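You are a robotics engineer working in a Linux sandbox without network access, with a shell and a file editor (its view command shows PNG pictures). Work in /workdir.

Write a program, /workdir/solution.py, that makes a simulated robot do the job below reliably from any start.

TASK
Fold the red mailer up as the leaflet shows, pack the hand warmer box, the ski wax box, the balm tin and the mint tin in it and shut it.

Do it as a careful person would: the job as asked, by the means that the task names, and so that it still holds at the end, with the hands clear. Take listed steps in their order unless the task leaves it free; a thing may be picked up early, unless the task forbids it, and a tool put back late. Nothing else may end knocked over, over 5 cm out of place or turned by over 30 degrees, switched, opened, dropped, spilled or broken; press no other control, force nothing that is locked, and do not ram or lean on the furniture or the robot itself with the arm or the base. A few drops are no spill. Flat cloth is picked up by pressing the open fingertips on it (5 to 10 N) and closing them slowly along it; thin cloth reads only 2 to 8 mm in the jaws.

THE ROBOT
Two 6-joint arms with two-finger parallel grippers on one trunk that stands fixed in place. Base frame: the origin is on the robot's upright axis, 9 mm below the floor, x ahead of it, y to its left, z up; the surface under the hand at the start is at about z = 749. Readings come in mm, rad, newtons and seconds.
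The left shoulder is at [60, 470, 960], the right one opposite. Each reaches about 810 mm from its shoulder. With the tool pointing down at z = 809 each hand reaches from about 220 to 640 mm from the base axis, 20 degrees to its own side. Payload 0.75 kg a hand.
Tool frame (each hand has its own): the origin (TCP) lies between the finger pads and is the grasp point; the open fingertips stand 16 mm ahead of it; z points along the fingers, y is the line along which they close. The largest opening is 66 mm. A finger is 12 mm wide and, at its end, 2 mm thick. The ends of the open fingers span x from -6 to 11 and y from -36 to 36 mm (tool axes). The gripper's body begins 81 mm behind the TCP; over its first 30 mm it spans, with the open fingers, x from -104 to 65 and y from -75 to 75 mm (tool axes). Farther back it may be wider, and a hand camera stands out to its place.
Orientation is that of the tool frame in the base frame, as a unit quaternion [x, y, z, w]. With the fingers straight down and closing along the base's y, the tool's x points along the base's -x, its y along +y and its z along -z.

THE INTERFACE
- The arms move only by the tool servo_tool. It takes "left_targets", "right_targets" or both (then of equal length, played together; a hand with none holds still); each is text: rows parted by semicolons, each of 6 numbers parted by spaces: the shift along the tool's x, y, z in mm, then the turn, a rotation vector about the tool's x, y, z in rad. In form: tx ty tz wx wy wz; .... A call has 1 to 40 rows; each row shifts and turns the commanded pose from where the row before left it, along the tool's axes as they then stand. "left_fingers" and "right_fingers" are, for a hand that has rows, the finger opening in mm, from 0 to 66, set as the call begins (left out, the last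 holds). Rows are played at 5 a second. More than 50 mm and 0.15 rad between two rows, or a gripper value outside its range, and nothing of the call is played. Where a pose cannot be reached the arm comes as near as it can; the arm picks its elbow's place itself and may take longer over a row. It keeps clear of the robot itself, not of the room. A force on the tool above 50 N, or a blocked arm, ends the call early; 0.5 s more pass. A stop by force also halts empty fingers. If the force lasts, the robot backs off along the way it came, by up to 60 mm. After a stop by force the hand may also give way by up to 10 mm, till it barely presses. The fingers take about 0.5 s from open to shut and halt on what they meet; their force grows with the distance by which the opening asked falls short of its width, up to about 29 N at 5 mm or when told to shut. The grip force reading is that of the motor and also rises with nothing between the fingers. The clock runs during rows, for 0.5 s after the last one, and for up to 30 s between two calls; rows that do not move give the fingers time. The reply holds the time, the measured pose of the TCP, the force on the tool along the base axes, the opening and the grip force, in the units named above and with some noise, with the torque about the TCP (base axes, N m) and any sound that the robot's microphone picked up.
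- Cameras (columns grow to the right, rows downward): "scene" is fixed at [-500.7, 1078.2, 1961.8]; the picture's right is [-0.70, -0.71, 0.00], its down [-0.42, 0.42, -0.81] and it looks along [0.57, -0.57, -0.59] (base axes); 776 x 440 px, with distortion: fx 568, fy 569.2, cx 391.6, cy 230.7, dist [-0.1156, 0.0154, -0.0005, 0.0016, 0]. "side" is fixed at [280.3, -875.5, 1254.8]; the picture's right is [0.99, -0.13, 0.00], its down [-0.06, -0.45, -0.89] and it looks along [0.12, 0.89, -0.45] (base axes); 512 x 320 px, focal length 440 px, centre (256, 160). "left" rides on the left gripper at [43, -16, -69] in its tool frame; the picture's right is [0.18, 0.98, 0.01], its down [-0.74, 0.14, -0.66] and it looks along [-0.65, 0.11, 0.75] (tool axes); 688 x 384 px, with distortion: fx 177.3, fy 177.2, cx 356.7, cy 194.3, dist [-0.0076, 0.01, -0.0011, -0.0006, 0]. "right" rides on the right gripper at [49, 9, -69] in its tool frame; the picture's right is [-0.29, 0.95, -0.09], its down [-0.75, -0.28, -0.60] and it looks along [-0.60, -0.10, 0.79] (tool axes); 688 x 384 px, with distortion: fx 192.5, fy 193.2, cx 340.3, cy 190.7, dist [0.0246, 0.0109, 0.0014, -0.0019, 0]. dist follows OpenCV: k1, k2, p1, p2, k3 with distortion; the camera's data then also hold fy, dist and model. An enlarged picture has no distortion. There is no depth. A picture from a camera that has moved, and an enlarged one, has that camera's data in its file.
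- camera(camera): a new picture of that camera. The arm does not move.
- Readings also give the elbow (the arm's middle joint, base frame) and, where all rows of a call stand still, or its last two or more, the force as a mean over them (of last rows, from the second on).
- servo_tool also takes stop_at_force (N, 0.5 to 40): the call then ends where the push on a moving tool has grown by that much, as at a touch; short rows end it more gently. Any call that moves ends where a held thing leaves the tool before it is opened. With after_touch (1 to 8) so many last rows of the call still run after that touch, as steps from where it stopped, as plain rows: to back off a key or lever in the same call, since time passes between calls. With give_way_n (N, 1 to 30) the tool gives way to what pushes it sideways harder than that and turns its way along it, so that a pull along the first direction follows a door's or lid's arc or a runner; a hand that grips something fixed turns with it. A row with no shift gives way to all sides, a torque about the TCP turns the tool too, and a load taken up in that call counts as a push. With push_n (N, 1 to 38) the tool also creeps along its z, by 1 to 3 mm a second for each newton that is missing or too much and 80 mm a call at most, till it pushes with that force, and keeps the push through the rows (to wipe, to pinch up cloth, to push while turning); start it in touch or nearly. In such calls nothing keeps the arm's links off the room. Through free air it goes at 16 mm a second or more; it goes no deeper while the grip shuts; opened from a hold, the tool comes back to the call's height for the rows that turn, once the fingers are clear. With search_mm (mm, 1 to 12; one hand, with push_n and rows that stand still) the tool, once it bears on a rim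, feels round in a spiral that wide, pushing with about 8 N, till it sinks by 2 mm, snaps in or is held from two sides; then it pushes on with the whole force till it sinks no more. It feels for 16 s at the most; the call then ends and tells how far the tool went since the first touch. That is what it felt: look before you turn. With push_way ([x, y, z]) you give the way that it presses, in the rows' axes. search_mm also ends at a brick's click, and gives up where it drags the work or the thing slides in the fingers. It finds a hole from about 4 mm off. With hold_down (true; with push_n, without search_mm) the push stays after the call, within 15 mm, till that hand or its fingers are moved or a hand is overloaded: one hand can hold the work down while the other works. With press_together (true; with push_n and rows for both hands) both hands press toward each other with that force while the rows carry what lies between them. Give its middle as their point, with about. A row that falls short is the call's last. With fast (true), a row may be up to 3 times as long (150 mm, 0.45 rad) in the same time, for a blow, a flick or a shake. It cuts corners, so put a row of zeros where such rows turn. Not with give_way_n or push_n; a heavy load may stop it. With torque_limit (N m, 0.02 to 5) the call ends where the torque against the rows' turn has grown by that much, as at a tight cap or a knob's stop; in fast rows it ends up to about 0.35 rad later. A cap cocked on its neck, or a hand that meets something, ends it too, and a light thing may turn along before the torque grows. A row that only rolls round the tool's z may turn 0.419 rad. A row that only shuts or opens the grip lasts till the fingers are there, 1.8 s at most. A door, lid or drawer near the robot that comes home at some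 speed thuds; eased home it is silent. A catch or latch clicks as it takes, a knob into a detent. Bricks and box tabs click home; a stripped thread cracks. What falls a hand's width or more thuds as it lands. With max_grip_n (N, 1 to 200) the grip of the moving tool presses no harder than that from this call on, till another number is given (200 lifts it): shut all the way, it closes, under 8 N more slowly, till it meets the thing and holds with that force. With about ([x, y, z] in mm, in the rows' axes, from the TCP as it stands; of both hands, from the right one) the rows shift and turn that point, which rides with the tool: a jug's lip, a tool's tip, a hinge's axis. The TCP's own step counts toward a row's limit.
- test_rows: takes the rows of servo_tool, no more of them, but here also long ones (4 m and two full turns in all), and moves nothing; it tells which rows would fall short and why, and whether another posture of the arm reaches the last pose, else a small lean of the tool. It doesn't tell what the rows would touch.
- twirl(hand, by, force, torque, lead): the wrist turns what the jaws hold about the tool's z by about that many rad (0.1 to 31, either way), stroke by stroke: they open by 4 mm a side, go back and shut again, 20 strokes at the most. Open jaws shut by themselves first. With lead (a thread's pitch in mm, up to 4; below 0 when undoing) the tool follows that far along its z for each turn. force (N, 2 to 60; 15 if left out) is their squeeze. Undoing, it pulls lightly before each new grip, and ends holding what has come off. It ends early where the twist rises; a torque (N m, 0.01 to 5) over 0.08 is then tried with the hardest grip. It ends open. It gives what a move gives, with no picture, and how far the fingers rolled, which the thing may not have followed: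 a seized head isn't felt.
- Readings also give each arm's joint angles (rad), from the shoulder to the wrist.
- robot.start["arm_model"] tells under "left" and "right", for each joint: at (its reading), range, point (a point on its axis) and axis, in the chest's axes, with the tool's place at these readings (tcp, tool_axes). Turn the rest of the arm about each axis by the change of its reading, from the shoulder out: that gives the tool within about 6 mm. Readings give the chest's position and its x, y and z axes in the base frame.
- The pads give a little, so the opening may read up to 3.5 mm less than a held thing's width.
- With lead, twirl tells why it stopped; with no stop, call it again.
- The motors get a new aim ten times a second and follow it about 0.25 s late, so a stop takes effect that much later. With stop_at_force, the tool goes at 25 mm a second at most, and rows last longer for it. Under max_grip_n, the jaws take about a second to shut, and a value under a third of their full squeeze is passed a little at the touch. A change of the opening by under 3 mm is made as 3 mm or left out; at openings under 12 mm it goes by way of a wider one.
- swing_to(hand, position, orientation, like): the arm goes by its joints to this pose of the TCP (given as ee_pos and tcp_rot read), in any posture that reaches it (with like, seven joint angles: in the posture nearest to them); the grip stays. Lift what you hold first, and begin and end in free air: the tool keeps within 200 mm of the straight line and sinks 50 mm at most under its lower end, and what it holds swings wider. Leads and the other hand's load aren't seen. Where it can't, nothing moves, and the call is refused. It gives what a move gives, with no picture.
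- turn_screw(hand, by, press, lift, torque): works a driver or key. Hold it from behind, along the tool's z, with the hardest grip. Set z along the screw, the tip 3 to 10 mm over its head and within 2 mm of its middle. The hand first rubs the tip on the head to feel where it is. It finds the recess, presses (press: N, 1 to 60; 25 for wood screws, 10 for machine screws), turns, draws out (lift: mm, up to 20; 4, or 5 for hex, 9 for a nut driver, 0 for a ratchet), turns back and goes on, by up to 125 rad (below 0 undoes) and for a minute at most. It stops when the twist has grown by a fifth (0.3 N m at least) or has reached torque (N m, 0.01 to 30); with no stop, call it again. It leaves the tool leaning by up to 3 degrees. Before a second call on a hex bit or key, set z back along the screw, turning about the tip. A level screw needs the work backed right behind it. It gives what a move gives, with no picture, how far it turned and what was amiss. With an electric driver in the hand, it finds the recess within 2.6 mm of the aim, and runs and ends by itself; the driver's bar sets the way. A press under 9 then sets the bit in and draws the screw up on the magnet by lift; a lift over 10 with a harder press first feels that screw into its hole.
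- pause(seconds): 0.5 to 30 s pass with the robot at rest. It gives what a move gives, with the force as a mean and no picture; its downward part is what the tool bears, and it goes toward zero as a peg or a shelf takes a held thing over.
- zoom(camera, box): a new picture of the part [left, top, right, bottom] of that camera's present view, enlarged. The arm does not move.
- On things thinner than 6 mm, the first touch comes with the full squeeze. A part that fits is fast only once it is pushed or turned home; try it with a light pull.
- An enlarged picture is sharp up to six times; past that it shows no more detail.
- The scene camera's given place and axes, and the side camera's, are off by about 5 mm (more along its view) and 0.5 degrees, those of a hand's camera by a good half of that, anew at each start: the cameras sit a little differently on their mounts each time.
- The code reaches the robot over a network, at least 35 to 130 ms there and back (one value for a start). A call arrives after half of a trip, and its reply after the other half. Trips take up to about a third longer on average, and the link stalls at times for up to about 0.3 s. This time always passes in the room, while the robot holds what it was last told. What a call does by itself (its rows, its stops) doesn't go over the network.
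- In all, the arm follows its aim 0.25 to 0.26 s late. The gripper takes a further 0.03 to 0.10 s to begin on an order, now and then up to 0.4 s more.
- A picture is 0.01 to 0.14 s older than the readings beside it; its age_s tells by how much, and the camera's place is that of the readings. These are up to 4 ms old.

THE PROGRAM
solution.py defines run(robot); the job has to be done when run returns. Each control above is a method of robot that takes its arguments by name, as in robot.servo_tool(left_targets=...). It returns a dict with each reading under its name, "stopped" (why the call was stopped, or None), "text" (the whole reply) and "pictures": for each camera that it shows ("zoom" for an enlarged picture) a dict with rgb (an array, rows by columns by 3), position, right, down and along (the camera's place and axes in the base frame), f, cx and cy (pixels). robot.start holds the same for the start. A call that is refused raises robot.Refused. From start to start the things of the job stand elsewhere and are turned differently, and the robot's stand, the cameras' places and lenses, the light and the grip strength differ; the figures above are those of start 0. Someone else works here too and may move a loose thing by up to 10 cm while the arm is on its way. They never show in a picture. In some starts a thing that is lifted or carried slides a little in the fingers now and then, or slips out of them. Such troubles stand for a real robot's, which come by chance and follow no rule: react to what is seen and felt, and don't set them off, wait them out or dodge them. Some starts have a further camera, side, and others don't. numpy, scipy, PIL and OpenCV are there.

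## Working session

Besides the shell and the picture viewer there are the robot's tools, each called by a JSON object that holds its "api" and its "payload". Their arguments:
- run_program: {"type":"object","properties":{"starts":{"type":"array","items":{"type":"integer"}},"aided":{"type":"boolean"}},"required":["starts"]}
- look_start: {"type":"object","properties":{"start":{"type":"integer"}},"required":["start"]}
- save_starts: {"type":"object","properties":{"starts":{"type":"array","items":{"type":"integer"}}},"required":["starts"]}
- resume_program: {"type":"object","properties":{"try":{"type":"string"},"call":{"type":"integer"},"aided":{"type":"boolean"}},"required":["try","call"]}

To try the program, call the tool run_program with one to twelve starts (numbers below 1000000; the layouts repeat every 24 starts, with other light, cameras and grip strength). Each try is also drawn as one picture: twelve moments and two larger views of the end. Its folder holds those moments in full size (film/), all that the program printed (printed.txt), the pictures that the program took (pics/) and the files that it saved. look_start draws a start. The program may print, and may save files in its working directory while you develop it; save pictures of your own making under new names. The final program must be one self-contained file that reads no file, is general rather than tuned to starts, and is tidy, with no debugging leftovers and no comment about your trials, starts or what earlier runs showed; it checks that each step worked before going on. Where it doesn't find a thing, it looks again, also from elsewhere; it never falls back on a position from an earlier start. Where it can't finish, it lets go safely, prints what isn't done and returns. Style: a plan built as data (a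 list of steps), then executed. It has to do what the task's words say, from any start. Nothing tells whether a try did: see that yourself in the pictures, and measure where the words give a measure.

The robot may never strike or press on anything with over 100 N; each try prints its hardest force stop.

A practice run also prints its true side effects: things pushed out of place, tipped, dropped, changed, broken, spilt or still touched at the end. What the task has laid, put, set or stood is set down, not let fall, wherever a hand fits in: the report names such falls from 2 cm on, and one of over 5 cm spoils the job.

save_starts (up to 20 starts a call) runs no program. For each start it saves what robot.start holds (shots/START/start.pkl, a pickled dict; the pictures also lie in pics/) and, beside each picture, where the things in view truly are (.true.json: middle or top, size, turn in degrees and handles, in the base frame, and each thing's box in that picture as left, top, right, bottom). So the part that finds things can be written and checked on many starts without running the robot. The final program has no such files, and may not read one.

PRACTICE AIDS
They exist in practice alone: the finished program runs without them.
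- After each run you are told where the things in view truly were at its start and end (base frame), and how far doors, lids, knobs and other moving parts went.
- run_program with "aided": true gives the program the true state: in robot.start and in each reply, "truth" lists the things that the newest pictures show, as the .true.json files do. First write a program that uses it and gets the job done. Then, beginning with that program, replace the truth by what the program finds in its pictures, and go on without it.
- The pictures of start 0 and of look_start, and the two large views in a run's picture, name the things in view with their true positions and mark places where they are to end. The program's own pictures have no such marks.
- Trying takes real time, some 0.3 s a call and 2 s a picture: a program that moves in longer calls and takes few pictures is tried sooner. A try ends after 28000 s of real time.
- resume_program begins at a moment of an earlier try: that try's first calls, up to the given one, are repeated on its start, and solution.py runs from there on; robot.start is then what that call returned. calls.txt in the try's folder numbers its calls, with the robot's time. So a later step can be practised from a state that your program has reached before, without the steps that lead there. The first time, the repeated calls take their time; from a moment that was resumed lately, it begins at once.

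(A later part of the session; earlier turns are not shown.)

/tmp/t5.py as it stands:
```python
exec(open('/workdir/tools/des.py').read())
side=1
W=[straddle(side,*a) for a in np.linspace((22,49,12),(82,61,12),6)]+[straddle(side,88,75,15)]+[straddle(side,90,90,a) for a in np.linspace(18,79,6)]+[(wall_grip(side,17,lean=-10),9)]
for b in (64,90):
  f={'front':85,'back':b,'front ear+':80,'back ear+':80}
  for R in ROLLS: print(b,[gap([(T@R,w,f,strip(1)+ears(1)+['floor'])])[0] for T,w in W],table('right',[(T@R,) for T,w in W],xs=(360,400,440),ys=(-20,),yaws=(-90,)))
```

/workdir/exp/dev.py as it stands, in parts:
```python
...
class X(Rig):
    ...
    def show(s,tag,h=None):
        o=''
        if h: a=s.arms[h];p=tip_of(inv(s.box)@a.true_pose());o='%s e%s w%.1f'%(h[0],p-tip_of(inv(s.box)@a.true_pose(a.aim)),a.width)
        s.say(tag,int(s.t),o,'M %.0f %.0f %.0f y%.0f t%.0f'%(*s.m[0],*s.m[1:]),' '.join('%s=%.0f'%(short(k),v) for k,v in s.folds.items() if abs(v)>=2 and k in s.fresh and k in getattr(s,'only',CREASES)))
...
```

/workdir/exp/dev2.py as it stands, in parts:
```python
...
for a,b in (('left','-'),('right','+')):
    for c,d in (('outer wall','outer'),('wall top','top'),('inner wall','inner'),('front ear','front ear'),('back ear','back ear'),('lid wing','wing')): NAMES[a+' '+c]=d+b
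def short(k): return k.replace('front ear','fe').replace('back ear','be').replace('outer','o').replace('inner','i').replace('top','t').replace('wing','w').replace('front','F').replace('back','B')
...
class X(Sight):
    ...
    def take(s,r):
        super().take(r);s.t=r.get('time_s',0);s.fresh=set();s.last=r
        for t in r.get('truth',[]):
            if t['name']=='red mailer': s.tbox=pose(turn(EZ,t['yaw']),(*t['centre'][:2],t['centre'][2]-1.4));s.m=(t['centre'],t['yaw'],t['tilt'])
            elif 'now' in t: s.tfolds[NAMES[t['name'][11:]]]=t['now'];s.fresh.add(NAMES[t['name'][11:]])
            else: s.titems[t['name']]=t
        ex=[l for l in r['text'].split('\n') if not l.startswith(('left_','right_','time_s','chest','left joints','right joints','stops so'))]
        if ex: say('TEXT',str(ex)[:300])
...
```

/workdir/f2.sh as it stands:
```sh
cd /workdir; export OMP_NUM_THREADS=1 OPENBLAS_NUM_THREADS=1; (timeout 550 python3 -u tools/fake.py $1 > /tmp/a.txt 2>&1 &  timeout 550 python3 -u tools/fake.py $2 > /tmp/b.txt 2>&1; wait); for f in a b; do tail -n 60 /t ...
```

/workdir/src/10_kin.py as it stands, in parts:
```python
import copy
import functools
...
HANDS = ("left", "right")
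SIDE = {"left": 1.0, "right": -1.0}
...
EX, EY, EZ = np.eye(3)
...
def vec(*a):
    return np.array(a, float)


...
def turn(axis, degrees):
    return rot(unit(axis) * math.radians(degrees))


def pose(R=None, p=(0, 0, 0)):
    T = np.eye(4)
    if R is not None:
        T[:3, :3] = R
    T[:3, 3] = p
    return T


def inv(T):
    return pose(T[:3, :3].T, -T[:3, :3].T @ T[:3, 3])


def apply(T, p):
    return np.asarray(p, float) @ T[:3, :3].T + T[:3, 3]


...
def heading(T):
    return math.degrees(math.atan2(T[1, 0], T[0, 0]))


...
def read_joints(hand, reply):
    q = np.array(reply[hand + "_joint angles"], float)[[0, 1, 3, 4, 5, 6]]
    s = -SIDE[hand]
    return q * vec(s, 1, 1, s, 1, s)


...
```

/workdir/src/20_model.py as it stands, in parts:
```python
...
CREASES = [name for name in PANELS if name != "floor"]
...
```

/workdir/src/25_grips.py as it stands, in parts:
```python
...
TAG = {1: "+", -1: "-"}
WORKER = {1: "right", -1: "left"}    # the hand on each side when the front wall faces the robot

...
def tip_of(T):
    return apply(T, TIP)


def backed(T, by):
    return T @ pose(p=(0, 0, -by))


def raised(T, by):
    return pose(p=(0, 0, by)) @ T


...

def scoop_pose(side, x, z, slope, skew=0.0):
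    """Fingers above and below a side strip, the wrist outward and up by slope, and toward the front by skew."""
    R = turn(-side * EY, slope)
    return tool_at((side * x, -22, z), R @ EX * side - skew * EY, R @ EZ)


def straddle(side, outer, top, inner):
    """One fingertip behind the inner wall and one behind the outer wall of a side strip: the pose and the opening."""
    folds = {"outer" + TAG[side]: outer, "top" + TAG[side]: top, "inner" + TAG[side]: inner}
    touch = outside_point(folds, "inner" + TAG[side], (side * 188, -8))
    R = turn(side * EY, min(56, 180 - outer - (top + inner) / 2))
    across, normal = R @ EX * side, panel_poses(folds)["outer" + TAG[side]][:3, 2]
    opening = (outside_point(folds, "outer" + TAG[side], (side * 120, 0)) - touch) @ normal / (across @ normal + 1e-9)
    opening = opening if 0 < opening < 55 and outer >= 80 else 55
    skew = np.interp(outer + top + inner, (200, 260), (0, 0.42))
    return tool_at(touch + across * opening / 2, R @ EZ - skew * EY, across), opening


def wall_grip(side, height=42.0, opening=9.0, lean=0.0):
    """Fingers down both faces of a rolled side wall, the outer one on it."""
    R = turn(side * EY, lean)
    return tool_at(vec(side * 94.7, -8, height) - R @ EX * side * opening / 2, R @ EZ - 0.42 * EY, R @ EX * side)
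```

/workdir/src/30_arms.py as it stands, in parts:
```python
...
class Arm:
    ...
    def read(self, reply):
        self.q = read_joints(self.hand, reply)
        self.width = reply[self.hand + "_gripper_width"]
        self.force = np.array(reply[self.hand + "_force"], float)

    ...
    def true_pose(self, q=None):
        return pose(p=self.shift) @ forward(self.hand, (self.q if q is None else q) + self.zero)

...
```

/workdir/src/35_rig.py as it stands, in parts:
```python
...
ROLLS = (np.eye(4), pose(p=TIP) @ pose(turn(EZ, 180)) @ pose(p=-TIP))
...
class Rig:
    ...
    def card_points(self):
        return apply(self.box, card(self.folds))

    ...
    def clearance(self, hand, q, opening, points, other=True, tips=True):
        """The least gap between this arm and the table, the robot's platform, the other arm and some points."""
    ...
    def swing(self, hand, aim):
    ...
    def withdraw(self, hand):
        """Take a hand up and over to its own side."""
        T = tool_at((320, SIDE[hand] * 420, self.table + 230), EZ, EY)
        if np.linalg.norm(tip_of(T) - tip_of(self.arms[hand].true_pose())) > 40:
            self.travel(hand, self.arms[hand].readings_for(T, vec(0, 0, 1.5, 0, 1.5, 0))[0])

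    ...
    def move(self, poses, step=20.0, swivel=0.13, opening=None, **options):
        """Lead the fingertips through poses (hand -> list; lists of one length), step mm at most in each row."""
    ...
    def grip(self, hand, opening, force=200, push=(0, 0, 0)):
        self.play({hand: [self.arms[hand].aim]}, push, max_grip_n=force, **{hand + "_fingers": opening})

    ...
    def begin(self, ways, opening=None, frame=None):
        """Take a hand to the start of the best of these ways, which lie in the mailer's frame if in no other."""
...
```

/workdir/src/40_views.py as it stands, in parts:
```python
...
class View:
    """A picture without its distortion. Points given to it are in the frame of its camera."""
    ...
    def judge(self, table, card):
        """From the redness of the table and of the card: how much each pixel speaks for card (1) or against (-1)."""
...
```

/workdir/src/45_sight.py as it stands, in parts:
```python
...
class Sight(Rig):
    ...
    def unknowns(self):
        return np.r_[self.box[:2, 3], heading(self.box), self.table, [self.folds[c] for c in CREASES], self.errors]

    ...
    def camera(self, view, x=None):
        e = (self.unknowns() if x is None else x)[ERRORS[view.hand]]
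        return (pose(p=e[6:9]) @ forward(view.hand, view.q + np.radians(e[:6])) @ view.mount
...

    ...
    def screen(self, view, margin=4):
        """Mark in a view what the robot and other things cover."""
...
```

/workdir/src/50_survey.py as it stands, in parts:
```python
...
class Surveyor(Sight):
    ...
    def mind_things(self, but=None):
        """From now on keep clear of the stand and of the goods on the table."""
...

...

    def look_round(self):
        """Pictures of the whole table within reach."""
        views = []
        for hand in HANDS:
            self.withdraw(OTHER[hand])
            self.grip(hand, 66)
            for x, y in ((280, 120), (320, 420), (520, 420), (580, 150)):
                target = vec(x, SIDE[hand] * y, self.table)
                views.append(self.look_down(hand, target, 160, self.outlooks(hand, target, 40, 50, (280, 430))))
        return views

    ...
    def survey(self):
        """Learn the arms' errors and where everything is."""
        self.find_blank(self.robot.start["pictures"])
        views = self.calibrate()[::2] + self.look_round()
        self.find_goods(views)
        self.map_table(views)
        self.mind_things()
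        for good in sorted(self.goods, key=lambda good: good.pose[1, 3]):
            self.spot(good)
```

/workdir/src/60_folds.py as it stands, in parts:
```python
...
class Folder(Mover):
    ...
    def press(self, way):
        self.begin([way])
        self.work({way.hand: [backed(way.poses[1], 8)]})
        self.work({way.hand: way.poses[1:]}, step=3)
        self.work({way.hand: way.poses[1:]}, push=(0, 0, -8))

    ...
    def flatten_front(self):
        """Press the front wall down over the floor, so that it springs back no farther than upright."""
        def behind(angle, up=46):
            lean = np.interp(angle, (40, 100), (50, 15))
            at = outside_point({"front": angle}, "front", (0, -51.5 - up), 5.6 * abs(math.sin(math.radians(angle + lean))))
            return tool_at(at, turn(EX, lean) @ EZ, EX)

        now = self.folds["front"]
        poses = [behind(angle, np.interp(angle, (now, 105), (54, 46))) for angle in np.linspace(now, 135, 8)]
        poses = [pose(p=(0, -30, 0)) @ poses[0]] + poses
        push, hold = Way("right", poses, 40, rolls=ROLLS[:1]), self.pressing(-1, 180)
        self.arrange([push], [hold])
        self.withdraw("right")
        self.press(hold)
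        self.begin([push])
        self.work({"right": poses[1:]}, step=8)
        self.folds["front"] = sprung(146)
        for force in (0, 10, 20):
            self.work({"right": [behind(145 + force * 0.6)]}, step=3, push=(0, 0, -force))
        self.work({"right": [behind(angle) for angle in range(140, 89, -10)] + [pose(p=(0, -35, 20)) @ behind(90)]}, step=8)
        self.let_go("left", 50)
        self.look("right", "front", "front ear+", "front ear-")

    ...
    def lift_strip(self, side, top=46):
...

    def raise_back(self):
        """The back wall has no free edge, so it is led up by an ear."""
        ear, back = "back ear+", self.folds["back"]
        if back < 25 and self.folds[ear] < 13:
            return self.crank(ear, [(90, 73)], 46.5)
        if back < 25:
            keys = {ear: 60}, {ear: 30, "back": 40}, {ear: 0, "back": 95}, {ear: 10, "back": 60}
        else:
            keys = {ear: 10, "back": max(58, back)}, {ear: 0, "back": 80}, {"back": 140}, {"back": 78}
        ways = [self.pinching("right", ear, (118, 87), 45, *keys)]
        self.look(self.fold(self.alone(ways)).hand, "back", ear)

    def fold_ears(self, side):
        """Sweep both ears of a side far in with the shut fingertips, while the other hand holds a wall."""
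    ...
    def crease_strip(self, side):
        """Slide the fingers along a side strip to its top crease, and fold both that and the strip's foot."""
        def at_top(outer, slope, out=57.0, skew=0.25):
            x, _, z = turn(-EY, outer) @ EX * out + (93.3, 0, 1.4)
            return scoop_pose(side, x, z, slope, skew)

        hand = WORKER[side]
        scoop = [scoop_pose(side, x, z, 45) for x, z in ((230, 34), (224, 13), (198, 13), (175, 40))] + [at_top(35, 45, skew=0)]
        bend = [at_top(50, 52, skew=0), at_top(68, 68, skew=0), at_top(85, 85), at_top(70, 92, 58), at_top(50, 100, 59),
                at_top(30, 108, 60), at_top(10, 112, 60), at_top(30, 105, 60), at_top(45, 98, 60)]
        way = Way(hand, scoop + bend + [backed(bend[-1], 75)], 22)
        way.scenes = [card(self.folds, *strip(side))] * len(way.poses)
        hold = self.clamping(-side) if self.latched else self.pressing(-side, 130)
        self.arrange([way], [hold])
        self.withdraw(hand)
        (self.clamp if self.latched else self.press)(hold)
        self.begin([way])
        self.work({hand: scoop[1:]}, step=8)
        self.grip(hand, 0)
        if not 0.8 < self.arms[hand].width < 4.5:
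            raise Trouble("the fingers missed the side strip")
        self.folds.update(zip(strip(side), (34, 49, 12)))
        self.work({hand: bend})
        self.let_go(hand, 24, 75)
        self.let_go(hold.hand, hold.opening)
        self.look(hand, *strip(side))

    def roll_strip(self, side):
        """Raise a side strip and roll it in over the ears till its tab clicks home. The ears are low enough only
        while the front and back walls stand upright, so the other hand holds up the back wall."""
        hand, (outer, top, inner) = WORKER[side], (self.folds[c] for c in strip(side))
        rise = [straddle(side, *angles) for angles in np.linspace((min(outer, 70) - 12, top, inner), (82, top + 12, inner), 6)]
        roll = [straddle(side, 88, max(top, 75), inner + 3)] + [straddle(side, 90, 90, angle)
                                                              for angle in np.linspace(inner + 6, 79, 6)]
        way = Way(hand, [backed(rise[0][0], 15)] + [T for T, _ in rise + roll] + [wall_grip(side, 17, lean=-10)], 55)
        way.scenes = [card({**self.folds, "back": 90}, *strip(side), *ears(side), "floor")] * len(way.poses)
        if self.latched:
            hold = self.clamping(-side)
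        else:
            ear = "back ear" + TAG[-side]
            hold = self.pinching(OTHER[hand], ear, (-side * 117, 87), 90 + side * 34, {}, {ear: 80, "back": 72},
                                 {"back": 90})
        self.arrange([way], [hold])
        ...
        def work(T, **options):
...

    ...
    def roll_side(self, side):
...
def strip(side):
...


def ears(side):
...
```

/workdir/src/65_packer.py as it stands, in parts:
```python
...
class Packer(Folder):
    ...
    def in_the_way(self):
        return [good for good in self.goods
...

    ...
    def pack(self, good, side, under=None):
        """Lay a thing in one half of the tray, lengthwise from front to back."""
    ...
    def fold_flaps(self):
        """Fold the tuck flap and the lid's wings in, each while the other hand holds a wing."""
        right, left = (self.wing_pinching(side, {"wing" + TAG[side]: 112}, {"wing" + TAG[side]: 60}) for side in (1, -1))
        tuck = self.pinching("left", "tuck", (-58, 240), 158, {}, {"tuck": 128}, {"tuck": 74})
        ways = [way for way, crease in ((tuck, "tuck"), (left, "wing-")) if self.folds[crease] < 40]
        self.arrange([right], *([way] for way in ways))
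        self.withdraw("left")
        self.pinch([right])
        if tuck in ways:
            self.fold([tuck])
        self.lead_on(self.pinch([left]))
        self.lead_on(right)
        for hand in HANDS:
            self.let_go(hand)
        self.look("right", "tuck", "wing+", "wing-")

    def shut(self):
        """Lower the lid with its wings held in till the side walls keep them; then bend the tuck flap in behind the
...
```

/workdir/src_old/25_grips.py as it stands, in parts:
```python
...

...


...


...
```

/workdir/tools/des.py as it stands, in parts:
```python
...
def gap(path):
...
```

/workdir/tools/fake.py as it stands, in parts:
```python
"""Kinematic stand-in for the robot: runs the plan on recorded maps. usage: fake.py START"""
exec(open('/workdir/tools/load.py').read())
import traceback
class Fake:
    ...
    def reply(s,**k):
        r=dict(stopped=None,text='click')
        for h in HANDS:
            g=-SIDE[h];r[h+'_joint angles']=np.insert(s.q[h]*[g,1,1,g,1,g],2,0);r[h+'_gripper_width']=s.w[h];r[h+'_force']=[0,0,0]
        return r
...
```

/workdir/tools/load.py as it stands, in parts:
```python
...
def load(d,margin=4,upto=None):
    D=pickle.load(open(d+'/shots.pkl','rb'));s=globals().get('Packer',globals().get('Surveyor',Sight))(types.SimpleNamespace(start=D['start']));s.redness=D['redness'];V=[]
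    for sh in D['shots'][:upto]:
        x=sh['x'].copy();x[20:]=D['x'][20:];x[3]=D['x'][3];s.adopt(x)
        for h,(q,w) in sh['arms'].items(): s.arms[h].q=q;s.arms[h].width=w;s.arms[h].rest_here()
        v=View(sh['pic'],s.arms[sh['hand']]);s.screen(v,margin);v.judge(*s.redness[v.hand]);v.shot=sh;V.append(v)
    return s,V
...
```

```bash
cd /workdir && sed -i 's/vec(side \* 94.7, -8, height)/vec(side * 94.7, -3, height)/' src/25_grips.py && sed -i 's/\[wall_grip(side, 17, lean=-10)\], 55)/[wall_grip(side, 17, lean=-10)], 30)/' src/60_folds.py && ./f2.sh 17 21 | sed 's/.*fold_ears .1. ok//'
```

```text
 t=352 cpu=0;[ 3. 10.] roll_side [1] ok t=381 cpu=3;[2. 9.] roll_side [1] ok t=423 cpu=3;['l0 room -32 gap -1@11, l1 room 24 gap -8@11', 'r0 room 37 gap 51@1, r1 room 37 gap 84@0'];roll_side FAIL the mailer has no place where the arms have room [('roll_side', 260), ('crease_strip', 185), ('arrange', 38), ('arrange', 139)];
 t=350 cpu=0;[ 3. 10.] roll_side [1] ok t=379 cpu=3;[2. 9.] roll_side [1] ok t=421 cpu=3;['l0 room -31 gap -1@11, l1 room 24 gap -8@11', 'r0 room 38 gap 50@1, r1 room 38 gap 83@0'];roll_side FAIL the mailer has no place where the arms have room [('roll_side', 260), ('crease_strip', 185), ('arrange', 38), ('arrange', 139)];
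```

```bash
cd /workdir && python3 - <<'EOF'
s=open('src/25_grips.py').read()
s=s.replace("def scoop_pose(side, x, z, slope, skew=0.0):","def scoop_pose(side, x, z, slope):").replace("and toward the front by skew.","and leaning away from the lid.").replace("(side * x, -22, z), R @ EX * side - skew * EY","(side * x, -24, z), R @ EX * side - 0.35 * EY")
open('src/25_grips.py','w').write(s)
s=open('src/60_folds.py').read()
s=s.replace(", out=57.0, skew=0.25)",", out=57.0)").replace("slope, skew)","slope)").replace(", skew=0)",")").replace("[backed(bend[-1], 75)], 22)","[backed(bend[-1], 75)], 4)").replace('''        self.begin([way])
        self.work({hand: scoop''','''        self.begin([way], 22)
        self.work({hand: scoop''')
open('src/60_folds.py','w').write(s)
EOF
cat >> /tmp/t5.py <<'EOF'
print([gap([(wall_grip(1,17,lean=l)@ROLLS[1],w,f,strip(1)+ears(1)+['floor'])]) for l in (0,-5,-10) for w in (9,30)])
EOF
python3 /tmp/t5.py | tail -1;./f2.sh 17 21 | sed 's/.*fold_ears .1. ok//'
```

```text
[(-3, 'tuck@0'), (-3, 'tuck@0'), (-3, 'tuck@0'), (-3, 'tuck@0'), (-3, 'tuck@0'), (-3, 'tuck@0')]
 t=352 cpu=0;   shift [403. -26.] -78;[ 6. 10.] roll_side [1] ok t=395 cpu=2;[2. 9.] roll_side [1] ok t=440 cpu=4;   shift [397. -20.] -100;[ 5. 10.] roll_side [-1] ok t=498 cpu=3;[ 2. 10.] roll_side [-1] ok t=540 cpu=4;[7.] pack ['hand warmer box', -1] ok t=570 cpu=0;[5.] pack ['ski wax box', 1] ok t=599 cpu=0;[10.] pack ['balm tin', -1, 'hand warmer box'] ok t=627 cpu=0;[10.] pack ['mint tin', 1, 'ski wax box'] ok t=651 cpu=0;[9. 8. 6.] fold_flaps [] ok t=714 cpu=0;   shift [397. -26.] -90;[ 8. 10. 10.] shut [] ok t=782 cpu=0;
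 t=350 cpu=0;   shift [407. -10.] -79;[ 6. 10.] roll_side [1] ok t=392 cpu=1;[2. 9.] roll_side [1] ok t=434 cpu=4;   shift [394. -24.] -99;[ 5. 10.] roll_side [-1] ok t=489 cpu=2;[ 2. 10.] roll_side [-1] ok t=531 cpu=4;[8.] pack ['hand warmer box', -1] ok t=556 cpu=0;[5.] pack ['ski wax box', 1] ok t=582 cpu=0;[10.] pack ['balm tin', -1, 'hand warmer box'] ok t=610 cpu=0;[10.] pack ['mint tin', 1, 'ski wax box'] ok t=638 cpu=0;[9. 9. 5.] fold_flaps [] ok t=701 cpu=0;   shift [397. -25.] -91;[ 8. 10. 10.] shut [] ok t=772 cpu=0;
```

```bash
cd /workdir && sed -i 's/vec(side \* 94.7, -3, height) - R @ EX \* side \* opening \/ 2, R @ EZ - 0.42 \* EY/vec(side * 94.7, -5, height) - R @ EX * side * opening \/ 2, R @ EZ - 0.47 * EY/; s/(200, 260), (0, 0.42))/(200, 260), (0, 0.45))/' src/25_grips.py && cat >> src/65_packer.py <<'EOF'

    def release(self):
        """Open each hand that is at work and draw it back."""
        for hand, arm in self.arms.items():
            around = np.vstack([self.card_points(), self.things])
            if self.clearance(hand, arm.q, arm.width, around) < 15:
                with contextlib.suppress(Trouble):
                    self.swing(hand, arm.q)
                    self.grip(hand, min(66, arm.width + 18))
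                T = arm.true_pose()
                for away in (backed(T, 60), raised(backed(T, 35), 25), raised(T, 50), backed(T, 25)):
                    with contextlib.suppress(Trouble):
                        self.swing(hand, arm.q)
                        self.move({hand: [away]}, step=10, loose=True)
                        break

    def recover(self):
        """After a move has failed: let go and see how things stand."""
        if self.unsure is not None:
            self.release()
            self.mind_things()
            with contextlib.suppress(Trouble):
                self.look("right", *CREASES)
EOF
sed -i 's/^import copy/import collections\nimport contextlib\nimport copy/' src/10_kin.py
cat > src/70_plan.py <<'EOF'
# ---------------------------------------------------------------- the plan

Step = collections.namedtuple("Step", "what move done")
ROUNDS = 7                           # a step's move is repeated till the step is done, at most so often


def make_plan(p):
    def folded(least, *creases):
        return lambda: min(p.folds[crease] for crease in creases) >= least

    def packing(good, side, under=None):
        return Step("pack the " + good.name, lambda: p.pack(good, side, under), lambda: good.seat is not None)

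    warmer, wax, balm, mint = p.goods
    return [
        Step("find the mailer and the things to pack", p.survey, lambda: p.unsure is not None),
        Step("clear the middle of the table", p.clear_table, lambda: not p.in_the_way()),
        Step("fold the front wall up", p.raise_front, lambda: p.folds["front"] >= (62 if p.flattened else 82)),
        Step("lift the end of the left strip", lambda: p.lift_strip(-1), folded(9, "inner-")),
        Step("lift the end of the right strip", lambda: p.lift_strip(1), folded(9, "inner+")),
        Step("fold the back wall up", p.raise_back, folded(54, "back")),
        Step("fold the left ears in", lambda: p.fold_ears(-1), folded(55, *ears(-1))),
        Step("fold the right ears in", lambda: p.fold_ears(1), folded(55, *ears(1))),
        Step("raise the right side wall and roll it in", lambda: p.roll_side(1), lambda: 1 in p.latched),
        Step("raise the left side wall and roll it in", lambda: p.roll_side(-1), lambda: -1 in p.latched),
        packing(warmer, -1),
        packing(wax, 1),
        packing(balm, -1, warmer),
        packing(mint, 1, wax),
        Step("fold the tuck flap and the lid's wings", p.fold_flaps, folded(40, "tuck", "wing+", "wing-")),
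        Step("shut the lid", p.shut, folded(84, "lid")),
    ]


def run(robot):
    packer = Packer(robot)
    plan = make_plan(packer)
    for k, step in enumerate(plan):
        for _ in range(ROUNDS):
            if not step.done():
                try:
                    step.move()
                except Trouble as trouble:
                    print("While trying to %s: %s." % (step.what, trouble))
                    packer.recover()
        if not step.done():
            print("Not done: " + "; ".join(step.what for step in plan[k:]) + ".")
            break
    else:
        print("The mailer is folded, packed and shut.")
    for hand in HANDS:
        with contextlib.suppress(Trouble):
            packer.withdraw(hand)
EOF
cat > exp/dev3.py <<'EOF'
import pickle,traceback,time,sys
np.set_printoptions(precision=1,suppress=True,linewidth=200)
NAMES={'front wall':'front','back wall':'back','lid':'lid','tuck flap':'tuck'}
for a,b in (('left','-'),('right','+')):
    for c,d in (('outer wall','outer'),('wall top','top'),('inner wall','inner'),('front ear','front ear'),('back ear','back ear'),('lid wing','wing')): NAMES[a+' '+c]=d+b
def short(k): return k.replace('front ear','fe').replace('back ear','be').replace('outer','o').replace('inner','i').replace('top','t').replace('wing','w').replace('front','F').replace('back','B')
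LOG=open('log.txt','w',buffering=1)
def say(*a): LOG.write(' '.join(map(str,a))+'\n')
def print(*a): say('##',*a)
STOP_AFTER=3;STOP_AT=None;STATE=None
class Stop(Exception): pass
class Count:
    def __init__(s,r): s.r=r;s.n=0;s.start=r.start;s.Refused=r.Refused
    def __getattr__(s,k):
        def f(**a): s.n+=1;return getattr(s.r,k)(**a)
        return f
Plain=Packer
class Packer(Plain):
    def __init__(s,robot):
        global P;P=s
        s.tfolds=dict.fromkeys(CREASES,0.);s.titems={};s.tbox=None;s.shots=[];s.off=np.eye(4);s.troubles=0;s.states={};s.m=None
        super().__init__(Count(robot))
        if STATE: s.restore(pickle.loads(STATE))
        s.take(robot.start)
    def state(s):
        d={k:v for k,v in s.__dict__.items() if k not in ('robot','arms','latest','shots','goods','states','last','heard','unsure')}
        d['goods']=[g.__dict__ for g in s.goods];d['unsure']=s.unsure.data[::2].astype(np.float32) if s.unsure else None;d['arms']={h:a.__dict__ for h,a in s.arms.items()};d['n']=s.robot.n
        return pickle.dumps(d)
    def restore(s,d):
        for g,v in zip(s.goods,d.pop('goods')): g.__dict__.update(v)
        for h,v in d.pop('arms').items(): s.arms[h].__dict__.update(v)
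        s.robot.n=d.pop('n')+2;s.__dict__.update(d);s.unsure=cKDTree(s.unsure)
    def take(s,r):
        super().take(r);s.t=r.get('time_s',0);s.fresh=set();s.last=r;s.truth(r)
        ex=[l for l in r['text'].split('\n') if not l.startswith(('left_','right_','time_s','chest','left joints','right joints','stops so'))]
        if ex: say('  TEXT',str(ex)[:200])
    def truth(s,r):
        for t in r.get('truth',[]):
            if t['name']=='red mailer': s.tbox=pose(turn(EZ,t['yaw']),(*t['centre'][:2],t['centre'][2]-1.4));s.m=(t['centre'],t['yaw'],t['tilt'])
            elif 'now' in t: s.tfolds[NAMES[t['name'][11:]]]=t['now'];s.fresh.add(NAMES[t['name'][11:]])
            elif 'centre' in t:
                o=s.titems.get(t['name'],t);s.titems[t['name']]=t
                if np.abs(vec(*o['centre'])-t['centre']).max()>2: say('  moved',t['name'],t['centre'],t['yaw'],t.get('tilt'),'in box',apply(inv(s.tbox),t['centre']))
    def photograph(s,hand,margin=4):
        r=s.robot.camera(camera=hand);pic=r['pictures'][hand];s.truth(r)
        s.shots.append(dict(hand=hand,pic={**pic,'rgb':None},n=s.robot.n,arms={h:(a.q,a.width) for h,a in s.arms.items()},t=s.t,tbox=s.tbox,tfolds=dict(s.tfolds),fresh=set(s.fresh),x=s.unknowns(),items=dict(s.titems),off=s.off,why=[f.name for f in traceback.extract_stack()][-6:]))
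        s.shots[-1]['png']=cv2.imencode('.png',np.asarray(pic['rgb']))[1]
        view=s.latest[hand]=View(pic,s.arms[hand]);s.screen(view,margin)
        if hand in s.redness: view.judge(*s.redness[hand])
        return view
    def calibrate(s):
        v=super().calibrate()
        if s.m: s.off=s.box@inv(s.tbox);say('# cal',s.box[:3,3]-s.tbox[:3,3])
        return v
    def err(s):
        if not s.m: return ''
        D=inv(s.off@s.tbox)@s.box;return 'd(%.0f %.0f %.0f)%s'%(*D[:2,3],heading(D),' tilt%d'%s.m[2] if s.m[2] else '')
    def look(s,h,*c):
        n=len(s.shots);who=sys._getframe(1).f_code.co_name;t0=time.process_time();x0=s.unknowns()
        try: super().look(h,*c)
        finally:
            for sh in s.shots[n:]: sh['look']=(n,c,x0)
            fr=set().union(*[sh['fresh'] for sh in s.shots[n:]])
            say('# %s c%d t%d v%d:%d cpu%d'%(who,s.robot.n,s.t,n,len(s.shots)-n,time.process_time()-t0),'(%.0f %.0f %.0f)'%tuple(s.unknowns()[:3]),s.err(),' '.join('%s=%.0f'%(short(k),v)+('/%.0f'%s.tfolds[k] if k in fr and abs(v-s.tfolds[k])>3 else '') for k,v in s.folds.items() if (k in c and len(c)<16) or (k in fr and abs(v-s.tfolds[k])>5) or abs(v-x0[4+CREASES.index(k)])>5))
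        s.states[s.robot.n]=s.state()
        if STOP_AT and STOP_AT(s): raise Stop()
    def spot(s,g):
        n=len(s.shots);super().spot(g);t=s.titems.get(g.name)
        if t: say(' spot',g.name,len(s.shots)-n,g.pose[:2,3]-apply(s.off,t['centre'])[:2],g.size-t['size'][1::-1],'%.0f'%((heading(g.pose)-t['yaw'])%180-90))
    def play(s,aims,*a,**k):
        try: super().play(aims,*a,**k)
        finally:
            f=sys._getframe(1)
            while f.f_code.co_name in ('move','work','grip'): f=f.f_back
            if f.f_code.co_name not in ('look','travel','spot','look_round'):
                say('  ',f.f_code.co_name,'c%d'%s.robot.n,*['%s e%s w%.1f'%(h[0],tip_of(inv(s.box)@a.true_pose())-tip_of(inv(s.box)@a.true_pose(a.aim)),a.width) for h in aims for a in [s.arms[h]]],s.err(),' '.join('%s=%.0f'%(short(k),v) for k,v in s.tfolds.items() if abs(v)>=2 and k in s.fresh))
    def recover(s):
        e=sys.exc_info()[1];say('## at',[(f.name,f.lineno) for f in traceback.extract_tb(e.__traceback__)][1:],'c%d'%s.robot.n)
        s.troubles+=1
        if s.troubles>=STOP_AFTER: raise Stop()
        super().recover()
plain_run=run
def run(robot):
    if STATE: robot.start['pictures']={h:robot.camera(camera=h)['pictures'][h] for h in HANDS};d=pickle.loads(STATE)['arms'];[robot.start.setdefault(h+k,v) for h in HANDS for k,v in (('_joint angles',np.insert(d[h]['q']*vec(*[-SIDE[h],1,1,-SIDE[h],1,-SIDE[h]]),2,0)),('_gripper_width',66),('_force',[0,0,0]))]
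    try: plain_run(robot)
    except Stop: say('## stop')
    except Exception as e: say('## CRASH',traceback.format_exc()[-900:])
    pickle.dump(dict(shots=P.shots,x=P.unknowns(),redness=P.redness,start=robot.start),open('shots.pkl','wb'));pickle.dump(P.states,open('states.pkl','wb'))
EOF
python3 - <<'EOF'
s=open('/workdir/tools/load.py').read()
s=s.replace("        v=View(sh['pic']","        if 'png' in sh: sh['pic']['rgb']=cv2.imdecode(sh['png'],1)\n        v=View(sh['pic']")
open('/workdir/tools/load.py','w').write(s)
EOF
echo "STOP_AT=lambda s:s.folds['back']>54" > /tmp/o.py; ./mk.sh exp/dev3.py /tmp/o.py; df -h /workdir | tail -1
```

```text
/dev/vda        252G  2.3G   79G   3% /
```

{"api": "run_program", "payload": {"starts": [3,16,8], "aided": true}}

```text
start 3: the program ran to its end; ended at 244 s after 162 calls; force stops 0; side effects: none; picture: runs/056_start3/film.png
truly, at the start (base frame, mm): red mailer middle [483.0, 46.0, 751.0], turned 85.0 degrees; hand warmer box middle [420.0, -251.0, 758.0], turned 152.0 degrees; red mailer inside top [479.0, 47.0, 753.0], turned 85.0 degrees; ski wax box middle [417.0, 305.0, 758.0], turned 141.0 degrees; balm tin middle [361.0, 265.0, 759.0], turned -19.0 degrees; mint tin middle [317.0, -225.0, 758.0], turned -15.0 degrees; red mailer right back ear middle [415.0, 166.0, 751.0], turned to 0.0 degrees (shut 90.0, open 0.0); red mailer right lid wing middle [334.0, 164.0, 751.0], turned to 0.0 degrees (shut 90.0, open 0.0); red mailer right outer wall middle [494.0, 168.0, 751.0], turned to -0.0 degrees (shut 90.0, open 0.0); red mailer right wall top middle [498.0, 200.0, 751.0], turned to -0.0 degrees (shut 90.0, open 0.0); red mailer back wall middle [403.0, 54.0, 751.0], turned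 to -0.0 degrees (shut 90.0, open 0.0); red mailer lid middle [324.0, 61.0, 751.0], turned to -0.0 degrees (shut 90.0, open 0.0); red mailer right inner wall middle [500.0, 232.0, 751.0], turned to -0.0 degrees (shut 90.0, open 0.0); red mailer tuck flap middle [249.0, 68.0, 751.0], turned to -0.0 degrees (shut 90.0, open 0.0); red mailer left lid wing middle [314.0, -41.0, 751.0], turned to 0.0 degrees (shut 90.0, open 0.0); red mailer left back ear middle [394.0, -58.0, 751.0], turned to 0.0 degrees (shut 90.0, open 0.0)
truly, at the end (base frame, mm): red mailer middle [483.0, 46.0, 751.0], turned 85.0 degrees; hand warmer box middle [399.0, -410.0, 758.0], turned -179.0 degrees; red mailer inside top [479.0, 47.0, 753.0], turned 85.0 degrees; ski wax box middle [440.0, 413.0, 758.0], turned 180.0 degrees; balm tin middle [539.0, 413.0, 759.0], turned 99.0 degrees; mint tin middle [297.0, -409.0, 758.0], turned 180.0 degrees; red mailer left inner wall middle [466.0, -139.0, 751.0], turned to -0.0 degrees (shut 90.0, open 0.0); red mailer left wall top middle [468.0, -108.0, 751.0], turned to -0.0 degrees (shut 90.0, open 0.0); red mailer right lid wing middle [334.0, 164.0, 751.0], turned to 0.0 degrees (shut 90.0, open 0.0); red mailer right inner wall middle [500.0, 232.0, 751.0], turned to -0.0 degrees (shut 90.0, open 0.0); red mailer right back ear middle [415.0, 166.0, 751.0], turned to 0.0 degrees (shut 90.0, open 0.0); red mailer left back ear middle [394.0, -58.0, 751.0], turned to 0.0 degrees (shut 90.0, open 0.0); red mailer right wall top middle [498.0, 200.0, 751.0], turned to -0.0 degrees (shut 90.0, open 0.0); red mailer left lid wing middle [314.0, -41.0, 751.0], turned to 0.0 degrees (shut 90.0, open 0.0); red mailer left outer wall middle [472.0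, -76.0, 751.0], turned to -0.0 degrees (shut 90.0, open 0.0); red mailer right outer wall middle [494.0, 168.0, 751.0], turned to -0.0 degrees (shut 90.0, open 0.0)
truly, parts that move: red mailer right back ear turns from 90 (shut) to 0 (open) degrees: 0 at the start, 0 to 0 on the way, 0 at the end; red mailer right lid wing turns from 90 (shut) to 0 (open) degrees: 0 at the start, 0 to 0 on the way, 0 at the end; red mailer right outer wall turns from 90 (shut) to 0 (open) degrees: -0 at the start, -0 to -0 on the way, -0 at the end; red mailer right wall top turns from 90 (shut) to 0 (open) degrees: -0 at the start, -0 to -0 on the way, -0 at the end; red mailer back wall turns from 90 (shut) to 0 (open) degrees: -0 at the start, -0 to -0 on the way, -0 at the end; red mailer lid turns from 90 (shut) to 0 (open) degrees: -0 at the start, -0 to -0 on the way, -0 at the end; red mailer right inner wall turns from 90 (shut) to 0 (open) degrees: -0 at the start, -0 to -0 on the way, -0 at the end; red mailer tuck flap turns from 90 (shut) to 0 (open) degrees: -0 at the start, -0 to -0 on the way, -0 at the end

start 16: the program ran to its end; ended at 272 s after 182 calls; force stops 0; side effects: none; picture: runs/056_start16/film.png
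truly, at the start (base frame, mm): red mailer middle [315.0, -32.0, 733.0], turned -66.0 degrees; hand warmer box middle [335.0, 385.0, 740.0], turned -29.0 degrees; red mailer inside top [319.0, -31.0, 735.0], turned -66.0 degrees; ski wax box middle [444.0, -364.0, 741.0], turned -51.0 degrees; balm tin middle [597.0, -126.0, 740.0], turned -103.0 degrees; mint tin middle [362.0, 194.0, 740.0], turned 164.0 degrees; red mailer right outer wall middle [365.0, -144.0, 733.0], turned to -0.0 degrees (shut 90.0, open 0.0); red mailer right front ear middle [289.0, -167.0, 733.0], turned to -0.0 degrees (shut 90.0, open 0.0); red mailer right wall top middle [379.0, -173.0, 733.0], turned to -0.0 degrees (shut 90.0, open 0.0); red mailer right back ear middle [433.0, -102.0, 733.0], turned to 0.0 degrees (shut 90.0, open 0.0); red mailer front wall middle [242.0, -65.0, 733.0], turned to 0.0 degrees (shut 90.0, open 0.0); red mailer right inner wall middle [392.0, -202.0, 733.0], turned to -0.0 degrees (shut 90.0, open 0.0); red mailer back wall middle [389.0, 1.0, 733.0], turned to -0.0 degrees (shut 90.0, open 0.0); red mailer right lid wing middle [503.0, -61.0, 733.0], turned to 0.0 degrees (shut 90.0, open 0.0); red mailer lid middle [461.0, 33.0, 733.0], turned to -0.0 degrees (shut 90.0, open 0.0); red mailer left outer wall middle [265.0, 80.0, 733.0], turned to -0.0 degrees (shut 90.0, open 0.0)
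truly, at the end (base frame, mm): red mailer middle [315.0, -32.0, 733.0], turned -66.0 degrees; hand warmer box middle [335.0, 385.0, 740.0], turned -29.0 degrees; red mailer inside top [319.0, -31.0, 735.0], turned -66.0 degrees; ski wax box middle [392.0, -414.0, 741.0], turned 180.0 degrees; balm tin middle [493.0, -415.0, 740.0], turned -104.0 degrees; mint tin middle [461.0, 405.0, 740.0], turned 179.0 degrees; red mailer right inner wall middle [392.0, -202.0, 733.0], turned to -0.0 degrees (shut 90.0, open 0.0); red mailer right wall top middle [379.0, -173.0, 733.0], turned to -0.0 degrees (shut 90.0, open 0.0); red mailer right outer wall middle [365.0, -144.0, 733.0], turned to -0.0 degrees (shut 90.0, open 0.0); red mailer right front ear middle [289.0, -167.0, 733.0], turned to -0.0 degrees (shut 90.0, open 0.0); red mailer right back ear middle [433.0, -102.0, 733.0], turned to 0.0 degrees (shut 90.0, open 0.0); leaflet middle [636.0, 346.0, 864.0], turned -102.0 degrees; red mailer right lid wing middle [503.0, -61.0, 733.0], turned to 0.0 degrees (shut 90.0, open 0.0); red mailer left inner wall middle [239.0, 138.0, 733.0], turned to -0.0 degrees (shut 90.0, open 0.0); red mailer left lid wing middle [419.0, 127.0, 733.0], turned to 0.0 degrees (shut 90.0, open 0.0); red mailer left back ear middle [341.0, 103.0, 733.0], turned to 0.0 degrees (shut 90.0, open 0.0)
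truly, parts that move: red mailer right outer wall turns from 90 (shut) to 0 (open) degrees: -0 at the start, -0 to -0 on the way, -0 at the end; red mailer right front ear turns from 90 (shut) to 0 (open) degrees: -0 at the start, -0 to -0 on the way, -0 at the end; red mailer right wall top turns from 90 (shut) to 0 (open) degrees: -0 at the start, -0 to -0 on the way, -0 at the end; red mailer right back ear turns from 90 (shut) to 0 (open) degrees: 0 at the start, 0 to 0 on the way, 0 at the end; red mailer front wall turns from 90 (shut) to 0 (open) degrees: 0 at the start, 0 to 0 on the way, 0 at the end; red mailer right inner wall turns from 90 (shut) to 0 (open) degrees: -0 at the start, -0 to -0 on the way, -0 at the end; red mailer back wall turns from 90 (shut) to 0 (open) degrees: -0 at the start, -0 to -0 on the way, -0 at the end; red mailer right lid wing turns from 90 (shut) to 0 (open) degrees: 0 at the start, 0 to 0 on the way, 0 at the end

start 8: the program ran to its end; ended at 284 s after 196 calls; force stops 0; side effects: the hand isn't clear of post warmers; picture: runs/056_start8/film.png
truly, at the start (base frame, mm): red mailer middle [418.0, 45.0, 733.0], turned 154.0 degrees; hand warmer box middle [248.0, 269.0, 741.0], turned -88.0 degrees; red mailer inside top [416.0, 42.0, 735.0], turned 154.0 degrees; ski wax box middle [503.0, -327.0, 741.0], turned 179.0 degrees; balm tin middle [425.0, 207.0, 741.0], turned -140.0 degrees; mint tin middle [333.0, -374.0, 740.0], turned -142.0 degrees; red mailer tuck flap middle [314.0, -165.0, 733.0], turned to -0.0 degrees (shut 90.0, open 0.0); red mailer right front ear middle [352.0, 166.0, 733.0], turned to -0.0 degrees (shut 90.0, open 0.0); red mailer left lid wing middle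 [439.0, -144.0, 733.0], turned to 0.0 degrees (shut 90.0, open 0.0); red mailer lid middle [347.0, -98.0, 733.0], turned to -0.0 degrees (shut 90.0, open 0.0); red mailer front wall middle [454.0, 117.0, 733.0], turned to 0.0 degrees (shut 90.0, open 0.0); red mailer right outer wall middle [308.0, 100.0, 733.0], turned to -0.0 degrees (shut 90.0, open 0.0); red mailer right wall top middle [279.0, 114.0, 733.0], turned to -0.0 degrees (shut 90.0, open 0.0); red mailer right inner wall middle [251.0, 128.0, 733.0], turned to -0.0 degrees (shut 90.0, open 0.0); red mailer left back ear middle [484.0, -75.0, 733.0], turned to 0.0 degrees (shut 90.0, open 0.0); red mailer back wall middle [382.0, -27.0, 733.0], turned to -0.0 degrees (shut 90.0, open 0.0)
truly, at the end (base frame, mm): red mailer middle [418.0, 45.0, 733.0], turned 154.0 degrees; hand warmer box middle [248.0, 269.0, 741.0], turned -88.0 degrees; red mailer inside top [416.0, 42.0, 735.0], turned 154.0 degrees; ski wax box middle [443.0, -410.0, 741.0], turned 180.0 degrees; balm tin middle [402.0, 411.0, 741.0], turned -48.0 degrees; mint tin middle [333.0, -374.0, 740.0], turned -142.0 degrees; red mailer right inner wall middle [251.0, 128.0, 733.0], turned to -0.0 degrees (shut 90.0, open 0.0); red mailer right front ear middle [352.0, 166.0, 733.0], turned to -0.0 degrees (shut 90.0, open 0.0); red mailer right wall top middle [279.0, 114.0, 733.0], turned to -0.0 degrees (shut 90.0, open 0.0); red mailer right outer wall middle [308.0, 100.0, 733.0], turned to -0.0 degrees (shut 90.0, open 0.0); red mailer right back ear middle [282.0, 24.0, 733.0], turned to 0.0 degrees (shut 90.0, open 0.0); red mailer front wall middle [454.0, 117.0, 733.0], turned to 0.0 degrees (shut 90.0, open 0.0); red mailer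 right lid wing middle [255.0, -52.0, 733.0], turned to 0.0 degrees (shut 90.0, open 0.0); red mailer back wall middle [382.0, -27.0, 733.0], turned to -0.0 degrees (shut 90.0, open 0.0); red mailer tuck flap middle [314.0, -165.0, 733.0], turned to -0.0 degrees (shut 90.0, open 0.0); leaflet middle [614.0, 323.0, 864.0], turned -67.0 degrees
truly, parts that move: red mailer tuck flap turns from 90 (shut) to 0 (open) degrees: -0 at the start, -0 to -0 on the way, -0 at the end; red mailer right front ear turns from 90 (shut) to 0 (open) degrees: -0 at the start, -0 to -0 on the way, -0 at the end; red mailer left lid wing turns from 90 (shut) to 0 (open) degrees: 0 at the start, 0 to 0 on the way, 0 at the end; red mailer lid turns from 90 (shut) to 0 (open) degrees: -0 at the start, -0 to -0 on the way, -0 at the end; red mailer front wall turns from 90 (shut) to 0 (open) degrees: 0 at the start, 0 to 0 on the way, 0 at the end; red mailer right outer wall turns from 90 (shut) to 0 (open) degrees: -0 at the start, -0 to -0 on the way, -0 at the end; red mailer right wall top turns from 90 (shut) to 0 (open) degrees: -0 at the start, -0 to -0 on the way, -0 at the end; red mailer right inner wall turns from 90 (shut) to 0 (open) degrees: -0 at the start, -0 to -0 on the way, -0 at the end
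```

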